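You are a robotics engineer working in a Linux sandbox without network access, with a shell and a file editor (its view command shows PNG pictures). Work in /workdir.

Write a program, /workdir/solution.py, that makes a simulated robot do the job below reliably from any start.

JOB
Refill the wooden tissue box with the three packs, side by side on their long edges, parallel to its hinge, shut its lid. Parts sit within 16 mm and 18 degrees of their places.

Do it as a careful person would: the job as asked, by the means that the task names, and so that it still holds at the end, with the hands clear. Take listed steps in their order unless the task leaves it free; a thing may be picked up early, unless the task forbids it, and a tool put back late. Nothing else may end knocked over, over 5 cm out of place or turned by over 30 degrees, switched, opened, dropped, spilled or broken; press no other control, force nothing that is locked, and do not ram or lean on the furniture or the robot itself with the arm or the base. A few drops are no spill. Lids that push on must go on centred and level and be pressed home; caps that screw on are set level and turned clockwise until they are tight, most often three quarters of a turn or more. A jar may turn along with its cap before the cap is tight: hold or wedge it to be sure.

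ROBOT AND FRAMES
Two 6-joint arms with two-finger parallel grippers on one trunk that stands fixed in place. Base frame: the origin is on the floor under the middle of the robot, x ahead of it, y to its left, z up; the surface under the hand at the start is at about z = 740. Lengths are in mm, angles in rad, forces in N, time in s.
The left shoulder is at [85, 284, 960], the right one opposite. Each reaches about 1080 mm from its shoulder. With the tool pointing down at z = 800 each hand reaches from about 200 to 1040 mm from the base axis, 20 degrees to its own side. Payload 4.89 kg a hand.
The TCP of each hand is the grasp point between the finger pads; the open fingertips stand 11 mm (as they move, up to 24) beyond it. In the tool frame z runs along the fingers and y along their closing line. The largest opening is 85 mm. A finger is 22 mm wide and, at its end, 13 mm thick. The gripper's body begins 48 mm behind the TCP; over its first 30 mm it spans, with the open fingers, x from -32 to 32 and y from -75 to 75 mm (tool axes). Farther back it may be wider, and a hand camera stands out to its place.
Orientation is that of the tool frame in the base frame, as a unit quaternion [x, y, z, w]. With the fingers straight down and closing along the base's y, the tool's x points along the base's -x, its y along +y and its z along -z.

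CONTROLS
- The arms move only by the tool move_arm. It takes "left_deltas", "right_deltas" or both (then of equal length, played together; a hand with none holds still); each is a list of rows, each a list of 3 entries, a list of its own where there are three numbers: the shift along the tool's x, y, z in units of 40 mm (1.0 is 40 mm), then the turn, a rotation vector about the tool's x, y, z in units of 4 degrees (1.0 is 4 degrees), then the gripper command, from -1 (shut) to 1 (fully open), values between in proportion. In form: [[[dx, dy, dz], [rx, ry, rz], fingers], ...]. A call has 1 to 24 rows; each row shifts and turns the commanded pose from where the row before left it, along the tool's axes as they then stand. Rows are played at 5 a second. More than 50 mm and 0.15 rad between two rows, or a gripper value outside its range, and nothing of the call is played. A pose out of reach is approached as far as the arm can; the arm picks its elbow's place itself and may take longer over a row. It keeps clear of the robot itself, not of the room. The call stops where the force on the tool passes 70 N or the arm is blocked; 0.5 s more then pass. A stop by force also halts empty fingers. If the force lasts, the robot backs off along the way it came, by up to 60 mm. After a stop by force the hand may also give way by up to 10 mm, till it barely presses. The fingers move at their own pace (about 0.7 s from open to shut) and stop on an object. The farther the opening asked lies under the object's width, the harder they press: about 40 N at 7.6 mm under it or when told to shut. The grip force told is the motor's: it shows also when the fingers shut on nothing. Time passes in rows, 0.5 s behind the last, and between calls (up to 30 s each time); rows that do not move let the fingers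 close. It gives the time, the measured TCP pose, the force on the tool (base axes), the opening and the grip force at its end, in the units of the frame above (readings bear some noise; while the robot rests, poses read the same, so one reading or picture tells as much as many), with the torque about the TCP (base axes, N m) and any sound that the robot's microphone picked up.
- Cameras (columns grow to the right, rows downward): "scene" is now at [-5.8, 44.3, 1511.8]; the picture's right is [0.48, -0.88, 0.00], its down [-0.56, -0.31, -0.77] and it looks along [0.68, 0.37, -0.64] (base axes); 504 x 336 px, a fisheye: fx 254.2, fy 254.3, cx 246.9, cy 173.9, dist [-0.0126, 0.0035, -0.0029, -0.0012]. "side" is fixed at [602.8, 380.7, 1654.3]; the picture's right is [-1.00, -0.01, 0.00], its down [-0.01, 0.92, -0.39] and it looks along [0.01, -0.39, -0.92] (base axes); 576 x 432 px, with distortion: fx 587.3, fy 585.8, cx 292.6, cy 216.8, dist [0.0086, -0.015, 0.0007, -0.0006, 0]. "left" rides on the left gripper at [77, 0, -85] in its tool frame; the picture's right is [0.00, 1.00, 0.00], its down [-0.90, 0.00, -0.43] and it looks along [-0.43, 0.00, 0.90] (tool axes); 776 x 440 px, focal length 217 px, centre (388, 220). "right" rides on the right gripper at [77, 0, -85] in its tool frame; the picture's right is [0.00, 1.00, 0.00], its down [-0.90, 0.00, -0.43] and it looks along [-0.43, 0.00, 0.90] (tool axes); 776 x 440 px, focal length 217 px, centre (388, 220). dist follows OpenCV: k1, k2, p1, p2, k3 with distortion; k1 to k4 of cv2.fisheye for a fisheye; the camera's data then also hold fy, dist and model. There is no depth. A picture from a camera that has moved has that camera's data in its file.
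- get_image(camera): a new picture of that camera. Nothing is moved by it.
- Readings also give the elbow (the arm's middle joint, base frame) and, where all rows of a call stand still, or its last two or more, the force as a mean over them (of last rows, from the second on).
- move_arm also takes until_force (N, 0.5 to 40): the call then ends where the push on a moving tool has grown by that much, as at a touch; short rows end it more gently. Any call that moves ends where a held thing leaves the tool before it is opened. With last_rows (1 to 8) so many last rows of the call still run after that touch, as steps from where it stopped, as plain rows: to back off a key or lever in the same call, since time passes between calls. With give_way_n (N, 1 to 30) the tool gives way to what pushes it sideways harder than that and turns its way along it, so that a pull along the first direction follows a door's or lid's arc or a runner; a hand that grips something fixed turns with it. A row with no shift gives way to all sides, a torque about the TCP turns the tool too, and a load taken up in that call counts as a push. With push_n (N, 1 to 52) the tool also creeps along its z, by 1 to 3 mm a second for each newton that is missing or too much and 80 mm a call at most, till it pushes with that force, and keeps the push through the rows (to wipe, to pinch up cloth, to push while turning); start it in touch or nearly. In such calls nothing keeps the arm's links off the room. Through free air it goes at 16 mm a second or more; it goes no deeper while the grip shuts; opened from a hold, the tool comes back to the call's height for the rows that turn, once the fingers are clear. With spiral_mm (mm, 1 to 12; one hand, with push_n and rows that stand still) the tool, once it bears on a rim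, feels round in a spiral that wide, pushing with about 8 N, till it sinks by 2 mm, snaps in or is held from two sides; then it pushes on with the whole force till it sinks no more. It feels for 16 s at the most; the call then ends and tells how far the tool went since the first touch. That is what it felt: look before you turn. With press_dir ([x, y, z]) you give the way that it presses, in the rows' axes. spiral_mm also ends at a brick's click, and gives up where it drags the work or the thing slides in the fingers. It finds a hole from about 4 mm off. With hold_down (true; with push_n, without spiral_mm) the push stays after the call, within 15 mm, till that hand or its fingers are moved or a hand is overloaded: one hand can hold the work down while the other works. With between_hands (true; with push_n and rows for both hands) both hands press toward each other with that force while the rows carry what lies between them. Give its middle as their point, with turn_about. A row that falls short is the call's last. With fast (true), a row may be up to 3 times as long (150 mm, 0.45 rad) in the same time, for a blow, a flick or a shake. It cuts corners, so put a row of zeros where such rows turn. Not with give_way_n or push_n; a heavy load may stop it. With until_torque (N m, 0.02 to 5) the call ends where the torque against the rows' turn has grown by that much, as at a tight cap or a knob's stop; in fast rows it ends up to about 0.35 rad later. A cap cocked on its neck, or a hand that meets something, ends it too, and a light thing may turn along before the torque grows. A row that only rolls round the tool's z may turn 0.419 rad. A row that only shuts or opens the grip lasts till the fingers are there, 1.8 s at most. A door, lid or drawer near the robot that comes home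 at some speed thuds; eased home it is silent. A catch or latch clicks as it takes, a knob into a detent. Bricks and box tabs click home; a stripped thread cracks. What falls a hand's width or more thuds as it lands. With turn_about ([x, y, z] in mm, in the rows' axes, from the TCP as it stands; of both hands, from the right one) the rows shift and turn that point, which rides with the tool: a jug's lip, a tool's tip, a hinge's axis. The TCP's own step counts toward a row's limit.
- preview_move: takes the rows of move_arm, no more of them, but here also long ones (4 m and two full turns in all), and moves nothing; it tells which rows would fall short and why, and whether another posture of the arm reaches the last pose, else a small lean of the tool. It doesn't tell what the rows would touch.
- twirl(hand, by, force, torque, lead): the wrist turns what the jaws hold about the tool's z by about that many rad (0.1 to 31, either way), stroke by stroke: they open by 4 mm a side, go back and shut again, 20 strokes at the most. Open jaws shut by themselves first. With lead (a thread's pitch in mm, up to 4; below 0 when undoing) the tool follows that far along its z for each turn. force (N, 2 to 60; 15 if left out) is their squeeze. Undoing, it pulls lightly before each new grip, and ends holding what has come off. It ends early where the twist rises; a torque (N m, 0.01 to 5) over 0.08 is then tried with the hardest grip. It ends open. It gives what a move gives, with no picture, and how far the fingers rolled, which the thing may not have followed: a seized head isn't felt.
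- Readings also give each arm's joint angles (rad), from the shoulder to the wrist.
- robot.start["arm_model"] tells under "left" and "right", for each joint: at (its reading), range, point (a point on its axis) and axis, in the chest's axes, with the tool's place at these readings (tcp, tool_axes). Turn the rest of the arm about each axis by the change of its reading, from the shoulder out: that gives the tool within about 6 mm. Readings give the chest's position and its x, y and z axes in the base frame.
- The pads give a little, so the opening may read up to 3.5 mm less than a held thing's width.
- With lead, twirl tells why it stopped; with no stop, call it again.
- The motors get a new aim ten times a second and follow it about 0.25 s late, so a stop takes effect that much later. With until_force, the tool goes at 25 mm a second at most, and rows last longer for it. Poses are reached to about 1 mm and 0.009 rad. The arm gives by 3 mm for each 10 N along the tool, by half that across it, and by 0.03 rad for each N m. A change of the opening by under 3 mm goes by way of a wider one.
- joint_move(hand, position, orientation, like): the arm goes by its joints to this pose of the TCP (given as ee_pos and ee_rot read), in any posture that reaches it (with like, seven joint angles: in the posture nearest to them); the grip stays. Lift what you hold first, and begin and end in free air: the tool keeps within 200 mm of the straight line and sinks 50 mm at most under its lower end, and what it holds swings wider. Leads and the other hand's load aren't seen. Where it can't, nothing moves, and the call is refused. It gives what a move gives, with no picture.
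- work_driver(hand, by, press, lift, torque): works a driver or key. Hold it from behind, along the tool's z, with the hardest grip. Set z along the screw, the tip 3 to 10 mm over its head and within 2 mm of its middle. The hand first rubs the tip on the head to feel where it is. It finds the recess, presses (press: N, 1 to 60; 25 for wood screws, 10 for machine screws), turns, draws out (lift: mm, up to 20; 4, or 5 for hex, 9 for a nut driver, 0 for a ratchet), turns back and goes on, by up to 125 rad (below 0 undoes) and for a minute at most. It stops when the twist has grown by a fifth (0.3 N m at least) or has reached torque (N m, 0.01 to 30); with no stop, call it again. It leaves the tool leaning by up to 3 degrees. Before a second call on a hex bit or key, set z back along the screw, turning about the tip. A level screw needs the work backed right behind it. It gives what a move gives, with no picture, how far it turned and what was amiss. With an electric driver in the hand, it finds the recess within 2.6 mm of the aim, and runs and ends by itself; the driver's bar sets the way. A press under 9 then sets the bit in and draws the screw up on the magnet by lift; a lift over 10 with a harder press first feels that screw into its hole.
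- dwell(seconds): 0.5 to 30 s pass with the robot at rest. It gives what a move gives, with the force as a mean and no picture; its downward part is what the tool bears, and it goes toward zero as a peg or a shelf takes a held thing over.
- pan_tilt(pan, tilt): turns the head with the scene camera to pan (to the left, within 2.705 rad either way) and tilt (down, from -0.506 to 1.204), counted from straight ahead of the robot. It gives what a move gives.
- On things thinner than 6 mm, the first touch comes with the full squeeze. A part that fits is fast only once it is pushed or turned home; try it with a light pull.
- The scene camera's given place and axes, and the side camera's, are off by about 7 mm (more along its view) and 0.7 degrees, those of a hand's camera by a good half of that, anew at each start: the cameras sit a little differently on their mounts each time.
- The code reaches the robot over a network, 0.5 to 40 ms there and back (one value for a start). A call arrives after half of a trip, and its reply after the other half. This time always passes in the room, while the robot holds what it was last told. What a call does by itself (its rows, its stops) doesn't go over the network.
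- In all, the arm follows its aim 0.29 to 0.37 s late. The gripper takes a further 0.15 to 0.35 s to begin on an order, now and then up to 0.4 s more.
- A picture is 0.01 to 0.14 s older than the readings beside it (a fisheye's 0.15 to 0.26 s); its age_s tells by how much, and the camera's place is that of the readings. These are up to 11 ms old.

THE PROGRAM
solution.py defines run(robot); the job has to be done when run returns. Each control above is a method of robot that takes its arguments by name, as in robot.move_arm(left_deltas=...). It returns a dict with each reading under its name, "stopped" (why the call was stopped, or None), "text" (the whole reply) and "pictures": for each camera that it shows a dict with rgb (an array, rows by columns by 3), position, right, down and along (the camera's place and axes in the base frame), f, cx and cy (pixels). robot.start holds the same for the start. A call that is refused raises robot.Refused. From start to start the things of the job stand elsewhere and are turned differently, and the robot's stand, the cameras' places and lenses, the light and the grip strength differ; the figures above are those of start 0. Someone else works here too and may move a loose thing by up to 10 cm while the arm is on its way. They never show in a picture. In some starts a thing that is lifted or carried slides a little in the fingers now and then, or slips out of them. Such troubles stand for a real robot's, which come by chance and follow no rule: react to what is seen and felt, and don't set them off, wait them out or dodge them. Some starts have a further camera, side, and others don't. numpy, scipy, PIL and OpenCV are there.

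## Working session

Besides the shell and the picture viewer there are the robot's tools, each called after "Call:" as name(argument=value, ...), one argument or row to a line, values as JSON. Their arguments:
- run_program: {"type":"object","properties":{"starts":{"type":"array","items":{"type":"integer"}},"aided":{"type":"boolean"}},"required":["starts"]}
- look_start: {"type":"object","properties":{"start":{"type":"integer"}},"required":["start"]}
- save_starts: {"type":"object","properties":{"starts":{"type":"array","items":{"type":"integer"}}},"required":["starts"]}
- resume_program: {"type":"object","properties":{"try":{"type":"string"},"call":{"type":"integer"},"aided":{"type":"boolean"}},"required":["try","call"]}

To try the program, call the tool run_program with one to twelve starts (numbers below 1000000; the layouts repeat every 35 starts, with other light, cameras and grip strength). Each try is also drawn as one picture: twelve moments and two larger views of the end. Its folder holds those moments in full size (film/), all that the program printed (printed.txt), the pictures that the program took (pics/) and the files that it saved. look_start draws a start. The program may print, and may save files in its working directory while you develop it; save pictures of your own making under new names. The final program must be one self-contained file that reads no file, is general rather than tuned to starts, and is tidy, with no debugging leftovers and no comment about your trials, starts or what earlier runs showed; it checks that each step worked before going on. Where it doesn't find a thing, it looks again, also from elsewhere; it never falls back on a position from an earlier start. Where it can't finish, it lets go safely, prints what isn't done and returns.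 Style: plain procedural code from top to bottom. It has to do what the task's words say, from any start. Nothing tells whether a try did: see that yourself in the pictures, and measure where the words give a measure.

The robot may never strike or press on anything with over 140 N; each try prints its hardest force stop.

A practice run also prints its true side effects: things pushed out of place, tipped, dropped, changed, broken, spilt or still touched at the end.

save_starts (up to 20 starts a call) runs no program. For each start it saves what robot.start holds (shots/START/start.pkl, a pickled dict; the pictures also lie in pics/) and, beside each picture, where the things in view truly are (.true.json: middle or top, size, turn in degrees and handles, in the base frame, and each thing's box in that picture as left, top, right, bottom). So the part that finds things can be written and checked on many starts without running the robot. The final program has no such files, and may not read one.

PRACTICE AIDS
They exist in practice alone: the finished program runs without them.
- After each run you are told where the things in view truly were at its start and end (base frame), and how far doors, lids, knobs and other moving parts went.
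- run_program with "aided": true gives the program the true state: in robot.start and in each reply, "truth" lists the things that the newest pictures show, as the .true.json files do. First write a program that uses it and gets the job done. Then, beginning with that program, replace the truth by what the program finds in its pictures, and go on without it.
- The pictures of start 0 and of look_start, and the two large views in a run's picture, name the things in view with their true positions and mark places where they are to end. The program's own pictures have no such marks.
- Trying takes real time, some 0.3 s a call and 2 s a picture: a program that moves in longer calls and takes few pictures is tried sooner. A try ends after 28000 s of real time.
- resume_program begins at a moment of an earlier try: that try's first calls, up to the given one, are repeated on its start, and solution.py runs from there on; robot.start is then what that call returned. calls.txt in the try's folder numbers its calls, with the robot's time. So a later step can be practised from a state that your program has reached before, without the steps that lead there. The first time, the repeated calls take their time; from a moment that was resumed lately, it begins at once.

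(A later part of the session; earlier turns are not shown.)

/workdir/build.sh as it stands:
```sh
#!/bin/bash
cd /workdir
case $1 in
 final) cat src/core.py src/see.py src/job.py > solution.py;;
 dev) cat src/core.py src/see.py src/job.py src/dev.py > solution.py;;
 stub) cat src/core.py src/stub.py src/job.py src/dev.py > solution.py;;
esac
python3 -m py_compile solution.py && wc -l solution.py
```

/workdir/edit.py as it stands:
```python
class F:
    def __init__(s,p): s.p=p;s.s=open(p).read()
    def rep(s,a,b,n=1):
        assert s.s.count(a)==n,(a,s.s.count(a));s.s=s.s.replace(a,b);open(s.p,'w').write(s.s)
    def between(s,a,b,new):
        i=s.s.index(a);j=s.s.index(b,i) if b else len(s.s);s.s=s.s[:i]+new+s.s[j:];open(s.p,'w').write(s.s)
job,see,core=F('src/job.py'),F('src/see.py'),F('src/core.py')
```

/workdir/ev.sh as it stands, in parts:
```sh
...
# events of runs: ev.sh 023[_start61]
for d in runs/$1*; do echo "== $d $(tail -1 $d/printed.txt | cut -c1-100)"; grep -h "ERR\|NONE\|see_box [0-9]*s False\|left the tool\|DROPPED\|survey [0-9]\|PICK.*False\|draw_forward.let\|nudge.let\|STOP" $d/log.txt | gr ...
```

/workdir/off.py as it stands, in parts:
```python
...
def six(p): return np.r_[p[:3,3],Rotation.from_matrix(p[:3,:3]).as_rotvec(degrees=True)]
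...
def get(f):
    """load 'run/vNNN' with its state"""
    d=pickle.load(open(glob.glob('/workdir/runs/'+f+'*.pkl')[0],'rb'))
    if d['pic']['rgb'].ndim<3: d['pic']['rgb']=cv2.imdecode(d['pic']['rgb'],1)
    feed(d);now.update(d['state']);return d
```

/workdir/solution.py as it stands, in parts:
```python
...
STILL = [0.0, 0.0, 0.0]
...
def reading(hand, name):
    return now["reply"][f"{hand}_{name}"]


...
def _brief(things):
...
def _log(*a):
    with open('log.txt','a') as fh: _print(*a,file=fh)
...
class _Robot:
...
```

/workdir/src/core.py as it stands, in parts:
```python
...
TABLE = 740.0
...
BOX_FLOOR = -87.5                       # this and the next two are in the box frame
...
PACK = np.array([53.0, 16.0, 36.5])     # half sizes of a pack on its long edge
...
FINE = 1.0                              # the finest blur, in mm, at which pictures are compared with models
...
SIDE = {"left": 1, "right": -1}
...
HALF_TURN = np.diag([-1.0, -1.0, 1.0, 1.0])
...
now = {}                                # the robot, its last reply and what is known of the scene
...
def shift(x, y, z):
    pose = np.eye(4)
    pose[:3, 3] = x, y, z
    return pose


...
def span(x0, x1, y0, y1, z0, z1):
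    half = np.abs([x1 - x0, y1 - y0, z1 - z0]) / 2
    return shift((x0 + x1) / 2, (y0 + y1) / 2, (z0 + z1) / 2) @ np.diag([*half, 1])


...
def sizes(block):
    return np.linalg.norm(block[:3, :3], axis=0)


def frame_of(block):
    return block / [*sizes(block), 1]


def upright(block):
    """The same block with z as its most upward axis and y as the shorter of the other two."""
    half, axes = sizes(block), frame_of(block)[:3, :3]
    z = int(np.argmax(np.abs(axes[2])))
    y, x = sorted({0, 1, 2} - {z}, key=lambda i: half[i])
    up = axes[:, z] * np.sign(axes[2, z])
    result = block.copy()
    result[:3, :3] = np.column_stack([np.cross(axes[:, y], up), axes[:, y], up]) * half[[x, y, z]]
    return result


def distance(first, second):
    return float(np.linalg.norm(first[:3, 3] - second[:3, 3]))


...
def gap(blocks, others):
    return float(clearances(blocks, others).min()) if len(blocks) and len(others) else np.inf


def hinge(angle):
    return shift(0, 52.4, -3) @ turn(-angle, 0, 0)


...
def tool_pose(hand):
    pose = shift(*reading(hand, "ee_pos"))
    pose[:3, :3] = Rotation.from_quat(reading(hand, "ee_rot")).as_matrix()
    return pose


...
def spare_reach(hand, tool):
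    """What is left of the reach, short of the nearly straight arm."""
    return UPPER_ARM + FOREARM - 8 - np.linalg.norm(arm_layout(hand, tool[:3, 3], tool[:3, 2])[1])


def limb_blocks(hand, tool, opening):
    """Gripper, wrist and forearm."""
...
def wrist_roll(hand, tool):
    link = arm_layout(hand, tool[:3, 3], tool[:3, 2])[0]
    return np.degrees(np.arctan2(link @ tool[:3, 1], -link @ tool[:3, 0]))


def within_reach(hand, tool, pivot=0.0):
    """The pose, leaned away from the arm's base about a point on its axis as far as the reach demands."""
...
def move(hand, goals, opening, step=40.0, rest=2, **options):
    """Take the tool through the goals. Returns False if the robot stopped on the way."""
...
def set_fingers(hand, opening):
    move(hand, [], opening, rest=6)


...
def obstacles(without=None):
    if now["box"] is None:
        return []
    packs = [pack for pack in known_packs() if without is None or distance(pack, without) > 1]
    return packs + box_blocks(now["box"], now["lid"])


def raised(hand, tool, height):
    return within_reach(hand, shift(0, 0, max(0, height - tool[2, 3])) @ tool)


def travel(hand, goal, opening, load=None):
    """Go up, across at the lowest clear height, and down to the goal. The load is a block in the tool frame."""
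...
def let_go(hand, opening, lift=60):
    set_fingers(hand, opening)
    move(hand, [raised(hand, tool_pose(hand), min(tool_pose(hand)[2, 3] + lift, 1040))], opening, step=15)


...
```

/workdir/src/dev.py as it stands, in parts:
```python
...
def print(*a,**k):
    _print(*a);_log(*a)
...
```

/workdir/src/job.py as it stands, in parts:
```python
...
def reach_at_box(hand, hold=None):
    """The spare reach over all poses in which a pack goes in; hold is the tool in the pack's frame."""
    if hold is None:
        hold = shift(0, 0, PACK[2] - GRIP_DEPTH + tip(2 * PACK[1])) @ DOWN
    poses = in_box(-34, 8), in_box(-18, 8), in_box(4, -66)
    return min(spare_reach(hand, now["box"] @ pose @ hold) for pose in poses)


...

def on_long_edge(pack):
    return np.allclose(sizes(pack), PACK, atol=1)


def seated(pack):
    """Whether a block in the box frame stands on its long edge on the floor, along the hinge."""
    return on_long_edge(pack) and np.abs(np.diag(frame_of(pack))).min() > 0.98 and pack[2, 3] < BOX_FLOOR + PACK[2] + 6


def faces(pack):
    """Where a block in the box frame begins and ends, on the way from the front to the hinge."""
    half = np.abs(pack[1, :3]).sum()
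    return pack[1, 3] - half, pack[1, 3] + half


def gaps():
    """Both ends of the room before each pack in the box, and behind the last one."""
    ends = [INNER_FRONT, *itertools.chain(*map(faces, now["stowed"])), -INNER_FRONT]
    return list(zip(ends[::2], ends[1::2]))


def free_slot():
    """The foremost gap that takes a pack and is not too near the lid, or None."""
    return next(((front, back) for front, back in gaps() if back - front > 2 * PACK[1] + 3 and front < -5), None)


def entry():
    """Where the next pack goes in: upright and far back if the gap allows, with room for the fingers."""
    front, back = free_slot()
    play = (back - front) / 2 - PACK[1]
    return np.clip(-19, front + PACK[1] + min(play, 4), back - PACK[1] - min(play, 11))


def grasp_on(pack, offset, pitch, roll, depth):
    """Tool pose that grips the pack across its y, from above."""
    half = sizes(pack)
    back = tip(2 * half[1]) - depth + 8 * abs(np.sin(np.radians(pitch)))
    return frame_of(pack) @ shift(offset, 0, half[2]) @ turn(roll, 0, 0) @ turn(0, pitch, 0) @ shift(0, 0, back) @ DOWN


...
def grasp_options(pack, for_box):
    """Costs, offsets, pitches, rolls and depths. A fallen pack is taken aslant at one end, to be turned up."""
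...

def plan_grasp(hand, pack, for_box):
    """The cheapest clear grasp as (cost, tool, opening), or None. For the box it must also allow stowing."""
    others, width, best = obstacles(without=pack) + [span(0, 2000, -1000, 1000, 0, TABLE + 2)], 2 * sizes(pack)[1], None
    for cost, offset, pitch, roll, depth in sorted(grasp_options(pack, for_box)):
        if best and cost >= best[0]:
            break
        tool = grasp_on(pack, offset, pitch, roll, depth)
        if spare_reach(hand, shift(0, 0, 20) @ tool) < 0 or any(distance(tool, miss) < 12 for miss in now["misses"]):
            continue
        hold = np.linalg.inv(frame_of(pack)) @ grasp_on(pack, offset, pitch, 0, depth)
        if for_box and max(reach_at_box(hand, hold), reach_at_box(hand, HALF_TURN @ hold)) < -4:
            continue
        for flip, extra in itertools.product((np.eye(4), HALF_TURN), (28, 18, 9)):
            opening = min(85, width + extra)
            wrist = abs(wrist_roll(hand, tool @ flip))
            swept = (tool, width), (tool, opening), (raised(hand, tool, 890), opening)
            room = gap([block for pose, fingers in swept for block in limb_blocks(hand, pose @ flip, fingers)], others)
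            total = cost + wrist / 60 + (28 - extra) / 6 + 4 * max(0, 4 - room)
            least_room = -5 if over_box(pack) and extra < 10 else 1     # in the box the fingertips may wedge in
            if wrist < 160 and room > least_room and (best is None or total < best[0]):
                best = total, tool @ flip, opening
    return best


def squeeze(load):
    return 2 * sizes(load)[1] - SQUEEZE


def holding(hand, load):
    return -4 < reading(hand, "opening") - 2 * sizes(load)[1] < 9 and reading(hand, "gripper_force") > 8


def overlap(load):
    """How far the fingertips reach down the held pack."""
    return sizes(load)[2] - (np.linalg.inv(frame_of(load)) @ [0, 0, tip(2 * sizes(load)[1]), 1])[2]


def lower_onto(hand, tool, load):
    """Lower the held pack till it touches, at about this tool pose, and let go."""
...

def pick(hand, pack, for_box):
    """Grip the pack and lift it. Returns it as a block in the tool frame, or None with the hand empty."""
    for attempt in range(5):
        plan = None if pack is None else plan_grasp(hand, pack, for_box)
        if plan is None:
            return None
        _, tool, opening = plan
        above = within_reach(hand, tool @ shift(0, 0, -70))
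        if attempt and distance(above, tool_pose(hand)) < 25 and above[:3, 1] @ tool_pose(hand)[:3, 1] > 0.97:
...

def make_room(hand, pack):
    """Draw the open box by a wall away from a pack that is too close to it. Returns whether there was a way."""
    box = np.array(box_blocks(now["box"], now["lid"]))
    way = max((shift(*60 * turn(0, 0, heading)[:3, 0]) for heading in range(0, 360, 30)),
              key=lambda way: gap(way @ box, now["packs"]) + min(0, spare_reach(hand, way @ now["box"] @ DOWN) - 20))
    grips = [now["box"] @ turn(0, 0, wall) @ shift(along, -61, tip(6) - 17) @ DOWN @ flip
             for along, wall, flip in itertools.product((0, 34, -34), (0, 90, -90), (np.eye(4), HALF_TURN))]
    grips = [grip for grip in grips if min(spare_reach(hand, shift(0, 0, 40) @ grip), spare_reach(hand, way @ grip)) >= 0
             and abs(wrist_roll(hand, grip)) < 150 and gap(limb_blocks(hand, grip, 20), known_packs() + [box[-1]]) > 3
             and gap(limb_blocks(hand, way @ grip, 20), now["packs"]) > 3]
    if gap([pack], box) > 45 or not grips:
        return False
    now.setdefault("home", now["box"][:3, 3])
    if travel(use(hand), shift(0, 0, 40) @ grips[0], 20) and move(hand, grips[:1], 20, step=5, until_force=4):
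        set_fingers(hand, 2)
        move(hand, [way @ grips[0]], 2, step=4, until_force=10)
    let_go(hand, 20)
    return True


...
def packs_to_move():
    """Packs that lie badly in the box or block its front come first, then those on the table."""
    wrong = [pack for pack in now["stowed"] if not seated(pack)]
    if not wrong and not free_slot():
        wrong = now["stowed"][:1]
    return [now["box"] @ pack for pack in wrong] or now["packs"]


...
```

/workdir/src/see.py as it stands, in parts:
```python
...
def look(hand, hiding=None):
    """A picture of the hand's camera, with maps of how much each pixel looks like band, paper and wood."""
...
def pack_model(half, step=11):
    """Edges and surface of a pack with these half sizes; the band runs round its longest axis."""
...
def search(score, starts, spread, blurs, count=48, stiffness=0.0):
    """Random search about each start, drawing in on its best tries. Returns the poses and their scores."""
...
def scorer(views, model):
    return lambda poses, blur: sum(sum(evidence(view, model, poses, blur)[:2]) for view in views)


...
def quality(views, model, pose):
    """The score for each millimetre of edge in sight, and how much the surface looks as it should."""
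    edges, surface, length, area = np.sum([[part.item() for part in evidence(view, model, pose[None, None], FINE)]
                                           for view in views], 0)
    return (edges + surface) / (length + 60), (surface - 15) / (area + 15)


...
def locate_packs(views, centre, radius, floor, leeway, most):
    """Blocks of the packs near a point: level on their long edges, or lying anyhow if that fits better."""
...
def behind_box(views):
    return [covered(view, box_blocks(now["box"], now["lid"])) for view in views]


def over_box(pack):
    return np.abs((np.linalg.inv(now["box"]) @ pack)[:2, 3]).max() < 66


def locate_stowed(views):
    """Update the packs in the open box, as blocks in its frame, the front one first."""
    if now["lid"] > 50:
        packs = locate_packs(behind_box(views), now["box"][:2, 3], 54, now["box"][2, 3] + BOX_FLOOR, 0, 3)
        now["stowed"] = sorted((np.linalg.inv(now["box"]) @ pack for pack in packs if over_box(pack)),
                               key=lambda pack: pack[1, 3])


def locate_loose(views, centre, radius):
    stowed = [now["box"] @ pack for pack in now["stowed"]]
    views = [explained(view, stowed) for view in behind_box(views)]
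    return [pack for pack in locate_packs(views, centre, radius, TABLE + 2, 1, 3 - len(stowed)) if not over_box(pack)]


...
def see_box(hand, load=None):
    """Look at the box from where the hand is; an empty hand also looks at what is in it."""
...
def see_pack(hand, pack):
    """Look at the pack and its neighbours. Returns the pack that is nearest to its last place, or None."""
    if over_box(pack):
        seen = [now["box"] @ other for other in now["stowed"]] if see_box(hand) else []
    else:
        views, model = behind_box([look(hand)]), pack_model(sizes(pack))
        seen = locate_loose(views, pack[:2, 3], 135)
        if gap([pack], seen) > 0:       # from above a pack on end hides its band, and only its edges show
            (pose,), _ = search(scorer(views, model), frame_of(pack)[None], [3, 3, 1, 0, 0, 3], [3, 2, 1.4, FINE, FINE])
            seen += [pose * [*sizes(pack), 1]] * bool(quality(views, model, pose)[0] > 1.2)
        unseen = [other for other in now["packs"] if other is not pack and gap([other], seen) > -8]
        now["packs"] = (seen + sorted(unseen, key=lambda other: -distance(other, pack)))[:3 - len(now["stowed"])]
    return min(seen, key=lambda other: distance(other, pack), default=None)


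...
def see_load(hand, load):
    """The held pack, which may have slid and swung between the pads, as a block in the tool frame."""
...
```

View /workdir/pics/a.png

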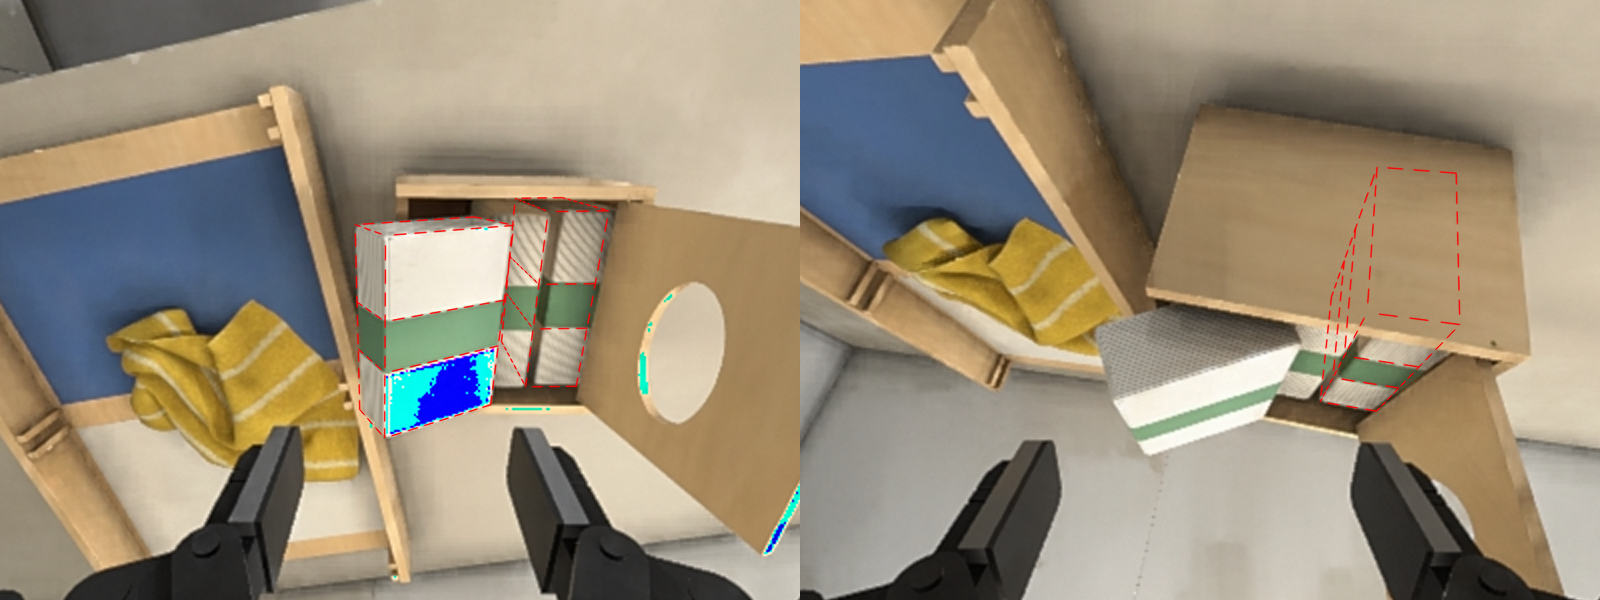

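```bash
cd /workdir; export OMP_NUM_THREADS=1 OPENBLAS_NUM_THREADS=1; cp src/job.py src/job_039.py; cp src/see.py src/see_039.py; cp src/core.py src/core_039.py; cat > /tmp/e.py <<'EOF'
exec(open('edit.py').read())
core.between('def upright(block):','def distance(','''def stance(block, z):
    """The same block with its axis number z as the upward z, and y as the shorter of the other two."""
    half, axes = sizes(block), frame_of(block)[:3, :3]
    y, x = sorted({0, 1, 2} - {z}, key=lambda i: half[i])
    up = axes[:, z] * np.sign(axes[2, z])
    result = block.copy()
    result[:3, :3] = np.column_stack([np.cross(axes[:, y], up), axes[:, y], up]) * half[[x, y, z]]
    return result


def upright(block):
    return stance(block, int(np.argmax(np.abs(frame_of(block)[2, :3]))))


''')
see.between('def locate_stowed(views):','def locate_loose(','''def on_long_edge(pack):
    return np.allclose(sizes(pack), PACK, atol=1)


def seated(pack):
    """Whether a block in the box frame stands on its long edge on the floor, along the hinge."""
    return on_long_edge(pack) and np.abs(np.diag(frame_of(pack))).min() > 0.98 and pack[2, 3] < BOX_FLOOR + PACK[2] + 6


def traced(views, pack):
    """A list with the pack's block if its edges still show near its last pose, else an empty one."""
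    model = pack_model(sizes(pack))
    (pose,), _ = search(scorer(views, model), frame_of(pack)[None], [3, 3, 1, 0, 0, 3], [3, 2, 1.4, FINE, FINE])
    return [pose * [*sizes(pack), 1]] if quality(views, model, pose)[0] > 1.2 else []


def locate_stowed(views):
    """Update the packs in the open box, as blocks in its frame, the front one first."""
    if now["lid"] < 50:
        return
    views, box = behind_box(views), now["box"]
    packs = list(filter(over_box, locate_packs(views, box[:2, 3], 54, box[2, 3] + BOX_FLOOR, 0, 3)))
    for earlier in sorted(now["stowed"], key=seated):
        if len(packs) < 3 and gap([box @ earlier], packs) > -8:
            if not seated(earlier):
                packs += traced(views, box @ earlier)
            elif any(pack[2, 3] > box[2, 3] - 20 for pack in packs):        # one that lies on top may hide it
                packs.append(box @ earlier)
    now["stowed"] = sorted((np.linalg.inv(box) @ pack for pack in packs), key=lambda pack: pack[1, 3])


''')
see.between('        views, model = behind_box([look(hand)]), pack_model(sizes(pack))','        unseen = [','''        views = behind_box([look(hand)])
        seen = locate_loose(views, pack[:2, 3], 135)
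        if gap([pack], seen) > 0:       # from above a pack on end hides its band, and only its edges show
            seen += traced(views, pack)
''')
job.between('def on_long_edge(pack):','def faces(pack):','')
job.between('def plan_grasp(hand, pack, for_box):','def squeeze(load):','''def plan_grasp(hand, pack, for_box):
    """The cheapest clear grasp as (cost, tool, opening, stance), or None. For the box it must also allow stowing."""
    others, best = obstacles(without=pack) + [span(0, 2000, -1000, 1000, 0, TABLE + 2)], None
    stances = [stance(pack, z) for z in range(3) if abs(frame_of(pack)[2, z]) > 0.35]
    options = [(cost + 10 * (1 - frame_of(block)[2, 2]), block, *grasp)
               for block in stances for cost, *grasp in grasp_options(block, for_box)]
    for cost, block, offset, pitch, roll, depth in sorted(options, key=lambda option: option[0]):
        if best and cost >= best[0]:
            break
        tool, width = grasp_on(block, offset, pitch, roll, depth), 2 * sizes(block)[1]
        if (tool[2, 2] > -0.4 or spare_reach(hand, shift(0, 0, 20) @ tool) < 0
                or any(distance(tool, miss) < 12 for miss in now["misses"])):
            continue
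        hold = np.linalg.inv(frame_of(block)) @ grasp_on(block, offset, pitch, 0, depth)
        if for_box and max(reach_at_box(hand, hold), reach_at_box(hand, HALF_TURN @ hold)) < -4:
            continue
        for flip, extra in itertools.product((np.eye(4), HALF_TURN), (28, 18, 9)):
            opening = min(85, width + extra)
            wrist = abs(wrist_roll(hand, tool @ flip))
            swept = (tool, width), (tool, opening), (raised(hand, tool, 890), opening)
            room = gap([part for pose, fingers in swept for part in limb_blocks(hand, pose @ flip, fingers)], others)
            total = cost + wrist / 60 + (28 - extra) / 6 + 4 * max(0, 4 - room)
            least_room = -5 if over_box(pack) and extra < 10 else 1     # in the box the fingertips may wedge in
            if wrist < 160 and room > least_room and (best is None or total < best[0]):
                best = total, tool @ flip, opening, block
    return best


''')
job.between('def pick(hand, pack, for_box):','def make_room(','''def approach_pack(hand, pack, for_box):
    """Bring the hand before the pack and measure it from there, following it if it has moved. Returns it and a plan."""
    plan = plan_grasp(hand, pack, for_box)
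    for attempt in range(5):
        _, tool, opening, _ = plan
        above = within_reach(hand, tool @ shift(0, 0, -70))
        if attempt and distance(above, tool_pose(hand)) < 25 and above[:3, 1] @ tool_pose(hand)[:3, 1] > 0.97:
            return pack, plan
        if not travel(hand, above, opening):
            now["misses"].append(tool)
        pack = see_pack(hand, pack)
        plan = None if pack is None else plan_grasp(hand, pack, for_box)
        if plan is None:
            break
    now["misses"].append(tool)
    return None, None


def pick(hand, pack, for_box):
    """Grip the pack and lift it. Returns it as a block in the tool frame, or None with the hand empty."""
    pack, plan = approach_pack(hand, pack, for_box)
    if plan is None:
        return None
    _, tool, opening, block = plan
    move(hand, [tool @ shift(0, 0, -36)], opening, step=15)
    if move(hand, [tool], opening, step=5, until_force=5):
        set_fingers(hand, squeeze(block))
    if holding(hand, block):
        now["packs"] = [other for other in now["packs"] if other is not pack]
        now["stowed"] = [other for other in now["stowed"] if distance(now["box"] @ other, pack) > 1]
        load = np.linalg.inv(tool_pose(hand)) @ block
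        move(hand, [raised(hand, tool_pose(hand), tool[2, 3] + 100)], squeeze(load), step=20)
        if holding(hand, load):
            load = see_load(hand, load)
            if overlap(load) > 7:
                return load
            lower_onto(hand, frame_of(block) @ np.linalg.inv(frame_of(load)), load)
            return None
    else:
        now["misses"].append(tool)
    let_go(hand, opening)
    return None


''')
EOF
python3 /tmp/e.py
cat > t31.py <<'EOF'
exec(open('off.py').read()+open('src/job.py').read())
now['misses']=[]
for f in sys.argv[1:]:
    d=get(f)
    if d['tag']=='see_box': ok=see_box(d['hand'])
    print(f,[np.round(six(frame_of(p))).tolist() for p in now['stowed']])
    for p in packs_to_move():
        for h,fb in itertools.product(SIDE,(True,False)):
            t=time.time();pl=plan_grasp(h,p,fb)
            print('  ',h,fb,'%.1fs'%(time.time()-t),pl and (round(pl[0],1),np.round((np.linalg.inv(now['box'])@pl[1])[:3,2:].T,2).tolist(),round(pl[2]),np.round(sizes(pl[3])).tolist()))
EOF
python3 t31.py 039_start124/v025 039_start124/v036 034_start117/v050
```

```text
039_start124/v025 [[6.0, -43.0, 3.0, 1.0, 45.0, 174.0], [-0.0, 6.0, -51.0, 0.0, 0.0, 180.0], [1.0, 35.0, -51.0, -0.0, -0.0, -179.0]]
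   left True 0.1s None
   left False 1.1s (np.float64(21.7), [[0.8, -0.12, -0.58], [-29.58, -36.06, 13.99]], 85, [53.0, 36.0, 16.0])
   right True 0.6s (np.float64(10.0), [[0.0, 0.82, -0.58], [6.15, -76.19, 21.95]], 60, [53.0, 16.0, 36.0])
   right False 1.4s (np.float64(9.3), [[0.0, 0.75, -0.66], [6.15, -76.12, 22.04]], 60, [53.0, 16.0, 36.0])
039_start124/v036 [[8.0, -46.0, 4.0, 0.0, 45.0, 173.0], [1.0, 36.0, -51.0, -0.0, -0.0, -175.0]]
   left True 0.1s None
   left False 0.9s (np.float64(9.1), [[0.74, -0.15, -0.65], [-27.38, -37.79, 13.8]], 85, [53.0, 36.0, 16.0])
   right True 0.1s (np.float64(6.8), [[0.02, 0.87, -0.49], [7.71, -78.34, 22.8]], 60, [53.0, 16.0, 36.0])
   right False 0.7s (np.float64(6.8), [[0.02, 0.87, -0.49], [7.71, -78.34, 22.8]], 60, [53.0, 16.0, 36.0])
034_start117/v050 [[1.0, 4.0, -51.0, 0.0, 0.0, 0.0], [-0.0, 37.0, -51.0, 0.0, 0.0, 0.0]]
   left True 0.0s None
   left False 1.0s (np.float64(12.6), [[-0.23, 0.32, -0.92], [-17.35, -93.73, -4.19]], 85, [53.0, 37.0, 16.0])
   right True 0.0s None
   right False 1.2s (np.float64(7.7), [[-0.02, 0.13, -0.99], [-15.78, -95.28, -3.62]], 85, [53.0, 37.0, 16.0])
```

```bash
cd /workdir; export OMP_NUM_THREADS=1 OPENBLAS_NUM_THREADS=1; cat > src/x_drop2.py <<'EOF'

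import inspect
_X=dict(drops=0,rng=None)
def _move_arm(s,**k):
    key=[x for x in k if x.endswith('_deltas')][0];rows=k[key];hand=key[:-7]
    if _X['rng'] is None: _X['rng']=np.random.default_rng(int(s.r.start['pictures']['scene']['rgb'].sum()))
    held=reading(hand,'gripper_force')>8 and reading(hand,'opening')>25 and abs((rows[0][2]+1)*42.5-23)<1
    f=sys._getframe();names=[]
    while f: names.append(f.f_code.co_name);f=f.f_back
    if not(held and 'carry_to_box' in names and 6<len(rows)<24 and _X['drops']<min(4,1+2*len(now['stowed'])) and _X['rng'].random()<(0.4,0.7,0.9,1)[len(now['stowed'])]): return s.r.move_arm(**k)
    n=max(0,len(rows)-int(_X['rng'].integers(3,10)));_X['drops']+=1
    new=(rows[:n]+[[r[0],r[1],37/42.5-1] for r in (rows[n:]+[[STILL,STILL,0]]*4)[:4]])[-24:]
    s.r.move_arm(**{key:new});r=s.r.move_arm(**{key:[[STILL,STILL,23/42.5-1]]*5})
    _log('   DROPPED',_brief(r.get('truth',[])))
    return {**r,'stopped':'row 0 (test): deliberate drop'}
_Robot.move_arm=_move_arm
EOF
./build.sh dev && cat src/x_drop2.py >> solution.py
```

```text
1420 solution.py
```

Call:
run_program(
  starts=[124,111,113,114,118,119,121,123],
  aided=true,
)

```text
start 124: the program ran to its end; ended at 284 s after 112 calls; force stops 0; side effects: none; picture: runs/040_start124/film.png
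truly, at the start (base frame, mm): wooden tissue box middle [736.0, -196.0, 786.0], turned -16.0 degrees; tissue pack middle [660.0, 133.0, 776.0], turned 74.0 degrees; tissue pack middle [808.0, 101.0, 780.0], turned 12.0 degrees; tissue pack middle [795.0, -6.0, 776.0], turned 148.0 degrees; tissue box lid middle [734.0, -200.0, 829.0], turned to -0.0 degrees (shut 0.0, open 104.0); yellow dish cloth middle [846.0, -464.0, 762.0]; red checked tea towel middle [790.0, 488.0, 759.0]; bamboo linen crate middle [850.0, -490.0, 765.0], turned -90.0 degrees; blue stock tray middle [815.0, 127.0, 748.0], turned -90.0 degrees; pale divider middle [1003.0, 360.0, 774.0], turned -90.0 degrees
truly, at the end (base frame, mm): wooden tissue box middle [734.0, -191.0, 786.0], turned -14.0 degrees; tissue pack middle [743.0, -153.0, 781.0], turned -14.0 degrees; tissue pack middle [725.0, -227.0, 781.0], turned -14.0 degrees; tissue pack middle [734.0, -187.0, 781.0], turned 166.0 degrees; red checked tea towel middle [790.0, 488.0, 759.0]; yellow dish cloth middle [846.0, -464.0, 762.0]; bamboo linen crate middle [850.0, -490.0, 765.0], turned -90.0 degrees; tissue box lid middle [732.0, -196.0, 829.0], turned to -0.0 degrees (shut 0.0, open 104.0)
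truly, parts that move: tissue box lid turns from 0 (shut) to 104 (open) degrees: -0 at the start, -0 to 104 on the way, -0 at the end
Done: the three packs are in the box and its lid is shut.

start 111: the program ran to its end; ended at 374 s after 110 calls; force stops 0; side effects: none; picture: runs/040_start111/film.png
truly, at the start (base frame, mm): wooden tissue box middle [752.0, -156.0, 786.0], turned -19.0 degrees; tissue pack middle [671.0, 56.0, 780.0], turned -84.0 degrees; tissue pack middle [761.0, 79.0, 780.0], turned 170.0 degrees; tissue pack middle [926.0, -46.0, 776.0], turned 47.0 degrees; tissue box lid middle [750.0, -160.0, 829.0], turned to -0.0 degrees (shut 0.0, open 104.0); blue stock tray middle [737.0, 63.0, 748.0], turned -84.0 degrees; red checked tea towel middle [740.0, 388.0, 759.0]
truly, at the end (base frame, mm): wooden tissue box middle [753.0, -142.0, 786.0], turned -19.0 degrees; tissue pack middle [736.0, -180.0, 781.0], turned 161.0 degrees; tissue pack middle [765.0, -104.0, 781.0], turned 161.0 degrees; tissue pack middle [752.0, -147.0, 781.0], turned 161.0 degrees; red checked tea towel middle [740.0, 388.0, 759.0]; yellow dish cloth middle [796.0, -564.0, 762.0]; bamboo linen crate middle [800.0, -590.0, 765.0], turned -90.0 degrees
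truly, parts that move: tissue box lid turns from 0 (shut) to 104 (open) degrees: -0 at the start, -0 to 104 on the way, -0 at the end
Done: the three packs are in the box and its lid is shut.

start 113: the program ran to its end; ended at 689 s after 183 calls; force stops 0; side effects: none; picture: runs/040_start113/film.png
truly, at the start (base frame, mm): wooden tissue box middle [827.0, -131.0, 786.0], turned 100.0 degrees; tissue pack middle [681.0, 40.0, 776.0], turned 85.0 degrees; tissue pack middle [745.0, 183.0, 780.0], turned -89.0 degrees; tissue pack middle [811.0, 184.0, 780.0], turned -89.0 degrees; tissue box lid middle [831.0, -131.0, 829.0], turned to -0.0 degrees (shut 0.0, open 104.0); blue stock tray middle [745.0, 183.0, 748.0], turned -89.0 degrees
truly, at the end (base frame, mm): wooden tissue box middle [814.0, -134.0, 786.0], turned 100.0 degrees; tissue pack middle [773.0, -139.0, 781.0], turned 100.0 degrees; tissue pack middle [812.0, -130.0, 781.0], turned -81.0 degrees; tissue pack middle [848.0, -128.0, 781.0], turned 99.0 degrees; red checked tea towel middle [790.0, 538.0, 759.0]; yellow dish cloth middle [846.0, -414.0, 762.0]; bamboo linen crate middle [850.0, -440.0, 765.0], turned -90.0 degrees
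truly, parts that move: tissue box lid turns from 0 (shut) to 104 (open) degrees: -0 at the start, -0 to 104 on the way, -0 at the end
Done: the three packs are in the box and its lid is shut.

start 114: the program ran to its end; ended at 770 s after 243 calls; force stops 0; side effects: none; picture: runs/040_start114/film.png
truly, at the start (base frame, mm): wooden tissue box middle [797.0, -124.0, 786.0], turned 135.0 degrees; tissue pack middle [715.0, 207.0, 780.0], turned -81.0 degrees; tissue pack middle [780.0, 218.0, 780.0], turned -81.0 degrees; tissue pack middle [922.0, 61.0, 776.0], turned 48.0 degrees; tissue box lid middle [800.0, -121.0, 829.0], turned to -0.0 degrees (shut 0.0, open 104.0); yellow dish cloth middle [796.0, -414.0, 762.0]; bamboo linen crate middle [800.0, -440.0, 765.0], turned -90.0 degrees; blue stock tray middle [780.0, 218.0, 748.0], turned -81.0 degrees; red checked tea towel middle [740.0, 538.0, 759.0]
truly, at the end (base frame, mm): wooden tissue box middle [791.0, -131.0, 786.0], turned 137.0 degrees; tissue pack middle [764.0, -161.0, 781.0], turned 136.0 degrees; tissue pack middle [789.0, -132.0, 781.0], turned -44.0 degrees; tissue pack middle [819.0, -101.0, 781.0], turned -44.0 degrees; red checked tea towel middle [740.0, 538.0, 759.0]; yellow dish cloth middle [796.0, -414.0, 762.0]; bamboo linen crate middle [800.0, -440.0, 765.0], turned -90.0 degrees
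truly, parts that move: tissue box lid turns from 0 (shut) to 104 (open) degrees: -0 at the start, -0 to 104 on the way, -0 at the end
Done: the three packs are in the box and its lid is shut.

start 118: the program ran to its end; ended at 401 s after 128 calls; force stops 0; side effects: none; picture: runs/040_start118/film.png
truly, at the start (base frame, mm): wooden tissue box middle [729.0, -227.0, 786.0], turned -56.0 degrees; tissue pack middle [639.0, 35.0, 776.0], turned 9.0 degrees; tissue pack middle [840.0, -75.0, 776.0], turned -159.0 degrees; tissue pack middle [950.0, 24.0, 776.0], turned 75.0 degrees; blue stock tray middle [689.0, 161.0, 748.0], turned -88.0 degrees; tissue box lid middle [725.0, -229.0, 829.0], turned to -0.0 degrees (shut 0.0, open 104.0); red checked tea towel middle [740.0, 488.0, 759.0]; yellow dish cloth middle [796.0, -464.0, 762.0]; bamboo linen crate middle [800.0, -490.0, 765.0], turned -90.0 degrees; pale divider middle [953.0, 360.0, 774.0], turned -90.0 degrees; dark end board middle [985.0, 360.0, 782.0], turned -90.0 degrees
truly, at the end (base frame, mm): wooden tissue box middle [733.0, -222.0, 786.0], turned -56.0 degrees; tissue pack middle [765.0, -199.0, 781.0], turned -56.0 degrees; tissue pack middle [734.0, -222.0, 781.0], turned 124.0 degrees; tissue pack middle [702.0, -243.0, 781.0], turned -57.0 degrees; red checked tea towel middle [740.0, 488.0, 759.0]; yellow dish cloth middle [796.0, -464.0, 762.0]; bamboo linen crate middle [800.0, -490.0, 765.0], turned -90.0 degrees; tissue box lid middle [729.0, -224.0, 829.0], turned to -0.0 degrees (shut 0.0, open 104.0)
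truly, parts that move: tissue box lid turns from 0 (shut) to 104 (open) degrees: -0 at the start, -0 to 104 on the way, -0 at the end
Done: the three packs are in the box and its lid is shut.

start 119: the program ran to its end; ended at 474 s after 149 calls; force stops 0; side effects: none; picture: runs/040_start119/film.png
truly, at the start (base frame, mm): wooden tissue box middle [742.0, -240.0, 786.0], turned 121.0 degrees; tissue pack middle [678.0, 43.0, 776.0], turned -88.0 degrees; tissue pack middle [814.0, 103.0, 780.0], turned -85.0 degrees; tissue pack middle [842.0, -58.0, 776.0], turned -16.0 degrees; tissue box lid middle [746.0, -238.0, 829.0], turned to -0.0 degrees (shut 0.0, open 104.0); yellow dish cloth middle [846.0, -514.0, 762.0]; bamboo linen crate middle [850.0, -540.0, 765.0], turned -90.0 degrees
truly, at the end (base frame, mm): wooden tissue box middle [742.0, -191.0, 786.0], turned 118.0 degrees; tissue pack middle [705.0, -208.0, 781.0], turned 118.0 degrees; tissue pack middle [769.0, -175.0, 781.0], turned 117.0 degrees; tissue pack middle [734.0, -193.0, 781.0], turned -62.0 degrees; red checked tea towel middle [790.0, 438.0, 759.0]; yellow dish cloth middle [846.0, -514.0, 762.0]; bamboo linen crate middle [850.0, -540.0, 765.0], turned -90.0 degrees; tissue box lid middle [746.0, -189.0, 829.0], turned to -0.0 degrees (shut 0.0, open 104.0)
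truly, parts that move: tissue box lid turns from 0 (shut) to 104 (open) degrees: -0 at the start, -0 to 104 on the way, -0 at the end
Done: the three packs are in the box and its lid is shut.

start 121: the program ran to its end; ended at 722 s after 211 calls; force stops 0; side effects: none; picture: runs/040_start121/film.png
truly, at the start (base frame, mm): wooden tissue box middle [720.0, -235.0, 786.0], turned -141.0 degrees; tissue pack middle [669.0, 26.0, 780.0], turned -88.0 degrees; tissue pack middle [731.0, -97.0, 776.0], turned 19.0 degrees; tissue pack middle [811.0, 39.0, 780.0], turned 88.0 degrees; tissue box lid middle [717.0, -231.0, 829.0], turned to -0.0 degrees (shut 0.0, open 104.0); red checked tea towel middle [740.0, 388.0, 759.0]; pale divider middle [953.0, 260.0, 774.0], turned -90.0 degrees; blue stock tray middle [735.0, 29.0, 748.0], turned -88.0 degrees; dark end board middle [985.0, 260.0, 782.0], turned -90.0 degrees; board stand middle [985.0, 260.0, 752.0], turned -90.0 degrees; dark end board middle [1017.0, 260.0, 782.0], turned -90.0 degrees
truly, at the end (base frame, mm): wooden tissue box middle [722.0, -239.0, 786.0], turned -139.0 degrees; tissue pack middle [697.0, -213.0, 781.0], turned 41.0 degrees; tissue pack middle [724.0, -242.0, 781.0], turned 40.0 degrees; tissue pack middle [749.0, -271.0, 781.0], turned 42.0 degrees; red checked tea towel middle [740.0, 388.0, 759.0]; yellow dish cloth middle [796.0, -564.0, 762.0]; bamboo linen crate middle [800.0, -590.0, 765.0], turned -90.0 degrees; tissue box lid middle [720.0, -236.0, 829.0], turned to -0.0 degrees (shut 0.0, open 104.0)
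truly, parts that move: tissue box lid turns from 0 (shut) to 104 (open) degrees: -0 at the start, -0 to 104 on the way, -0 at the end
Done: the three packs are in the box and its lid is shut.

start 123: the program ran to its end; ended at 379 s after 97 calls; force stops 0; side effects: none; picture: runs/040_start123/film.png
truly, at the start (base frame, mm): wooden tissue box middle [773.0, -47.0, 786.0], turned -32.0 degrees; tissue pack middle [714.0, 259.0, 776.0], turned -15.0 degrees; tissue pack middle [829.0, 158.0, 780.0], turned 84.0 degrees; tissue pack middle [881.0, 197.0, 776.0], turned -93.0 degrees; tissue box lid middle [770.0, -51.0, 829.0], turned to -0.0 degrees (shut 0.0, open 104.0)
truly, at the end (base frame, mm): wooden tissue box middle [772.0, -45.0, 786.0], turned -32.0 degrees; tissue pack middle [792.0, -10.0, 781.0], turned -32.0 degrees; tissue pack middle [760.0, -60.0, 761.0], turned 148.0 degrees; tissue pack middle [881.0, 197.0, 776.0], turned -93.0 degrees; red checked tea towel middle [740.0, 538.0, 759.0]; yellow dish cloth middle [796.0, -414.0, 762.0]; bamboo linen crate middle [800.0, -440.0, 765.0], turned -90.0 degrees
truly, parts that move: tissue box lid turns from 0 (shut) to 104 (open) degrees: -0 at the start, -0 to 104 on the way, 104 at the end
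Not done: 1 of 3 packs are in place and the job is not finished: no further pack could be found and gripped.
```

```bash
cd /workdir; for d in runs/040*; do echo == $d; grep -h "DROPPED\|PICK.*,t[1-9][0-9]\|PICK.*False\|NONE\|draw_forward.let\|make_room.let\|nudge.let\|left the tool" $d/log.txt | grep -v raise_lid | sed -E 's/  */ /g; s/ box\([^)]*\)//; s/ lid 104.0//; s/ p\([^)]*,t0\)//g; s/,t0//g; s/STOP.*/SLIP/' | cut -c1-110 | head -14; done
```

```text
== runs/040_start111
 DROPPED in(-4,-30,781,4) in(-1,40,781,0)
 263.4 r draw_forward.let_go [ 737 -196 883] e2.7 o45.0/0.0 F0.7 in(-4,-41,781,0) in(-0,41,781,0) 
== runs/040_start113
 DROPPED in(1,41,781,0) in(-6,-20,781,2)
 DROPPED in(1,41,781,0) in(3,1,781,-1) p(891,40,756,-80,t90)
 PICK left (890,40,757,-80,h32) False
 PICK right (831,29,790,-30,h106) False
== runs/040_start114
 176.6 l carry_to_box.travel [794 59 924] e169.3 o25.8/0.2 F0.6 in(-1,41,781,0) SLIP
 DROPPED in(-1,41,781,0) in(0,-18,781,-2)
 DROPPED in(-1,41,781,0) in(1,3,781,-1) p(907,-1,756,-74,t90)
 PICK left (906,-0,757,-73,h32) False
 395.2 l pick [896 37 866] e1.2 o66.9/0.2 F0.7 in(-1,41,781,0) in(1,3,781,-1) p(907,7,756,-76,t90) SLIP
 PICK left (907,7,756,-75,h32) False
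 463.3 l lower_onto [814 62 870] e0.5 o64.2/0.0 F0.7 in(-1,41,781,0) in(1,3,781,-1) p(804,44,793,-120,t90) SLI
 PICK right (803,45,793,-31,h106) False
 DROPPED in(-1,41,781,0) in(1,3,781,-1) p(827,37,756,-38,t90)
 PICK right (826,37,756,-38,h32) False
 PICK right (796,64,790,30,h106) False
 DROPPED in(-1,41,781,0) in(1,3,781,-1) in(0,-40,781,0,t180)
== runs/040_start118
 DROPPED in(-2,40,781,0) in(-0,1,781,0) in(-1,-39,838,0,t33)
 PICK right (698,-246,836,-55,t34,h73) True
 DROPPED in(-2,40,781,0) in(-0,1,781,0) in(-2,-37,837,0,t35)
 PICK right (698,-243,835,-55,t36,h73) True
 PICK right (698,-243,836,-55,t35,h73) True
 PICK right (698,-243,836,-55,t36,h73) True
 DROPPED in(-2,40,781,0) in(0,2,781,0) in(-1,-37,781,-1)
== runs/040_start119
 DROPPED
 DROPPED in(2,40,781,-1) in(12,-56,866,17,t3)
 DROPPED in(2,41,781,0) in(-1,-25,781,-3)
== runs/040_start121
 DROPPED in(0,40,781,1)
 DROPPED in(-5,-17,836,0,t37) in(0,40,781,1)
 PICK right (713,-221,836,40,t37,h73) True
 DROPPED in(-3,-19,837,0,t36) in(1,40,781,1)
 DROPPED p(655,-136,756,-142,t90) in(0,0,781,0) in(0,40,781,1)
 486.3 r make_room.let_go [ 711 -242 899] e0.9 o20.1/0.1 F0.6 p(655,-136,756,-142,t90) in(1,1,781,0) in(1,41,7
 PICK right (654,-137,754,38,h32) False
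 PICK right (855,-139,793,90,h106) False
== runs/040_start123
 DROPPED in(1,-22,781,-1)
 DROPPED in(-2,40,781,0) in(-2,-19,761,0,t90)
== runs/040_start124
 DROPPED in(1,39,781,0) in(-0,-36,781,0) in(-0,5,781,0)
```

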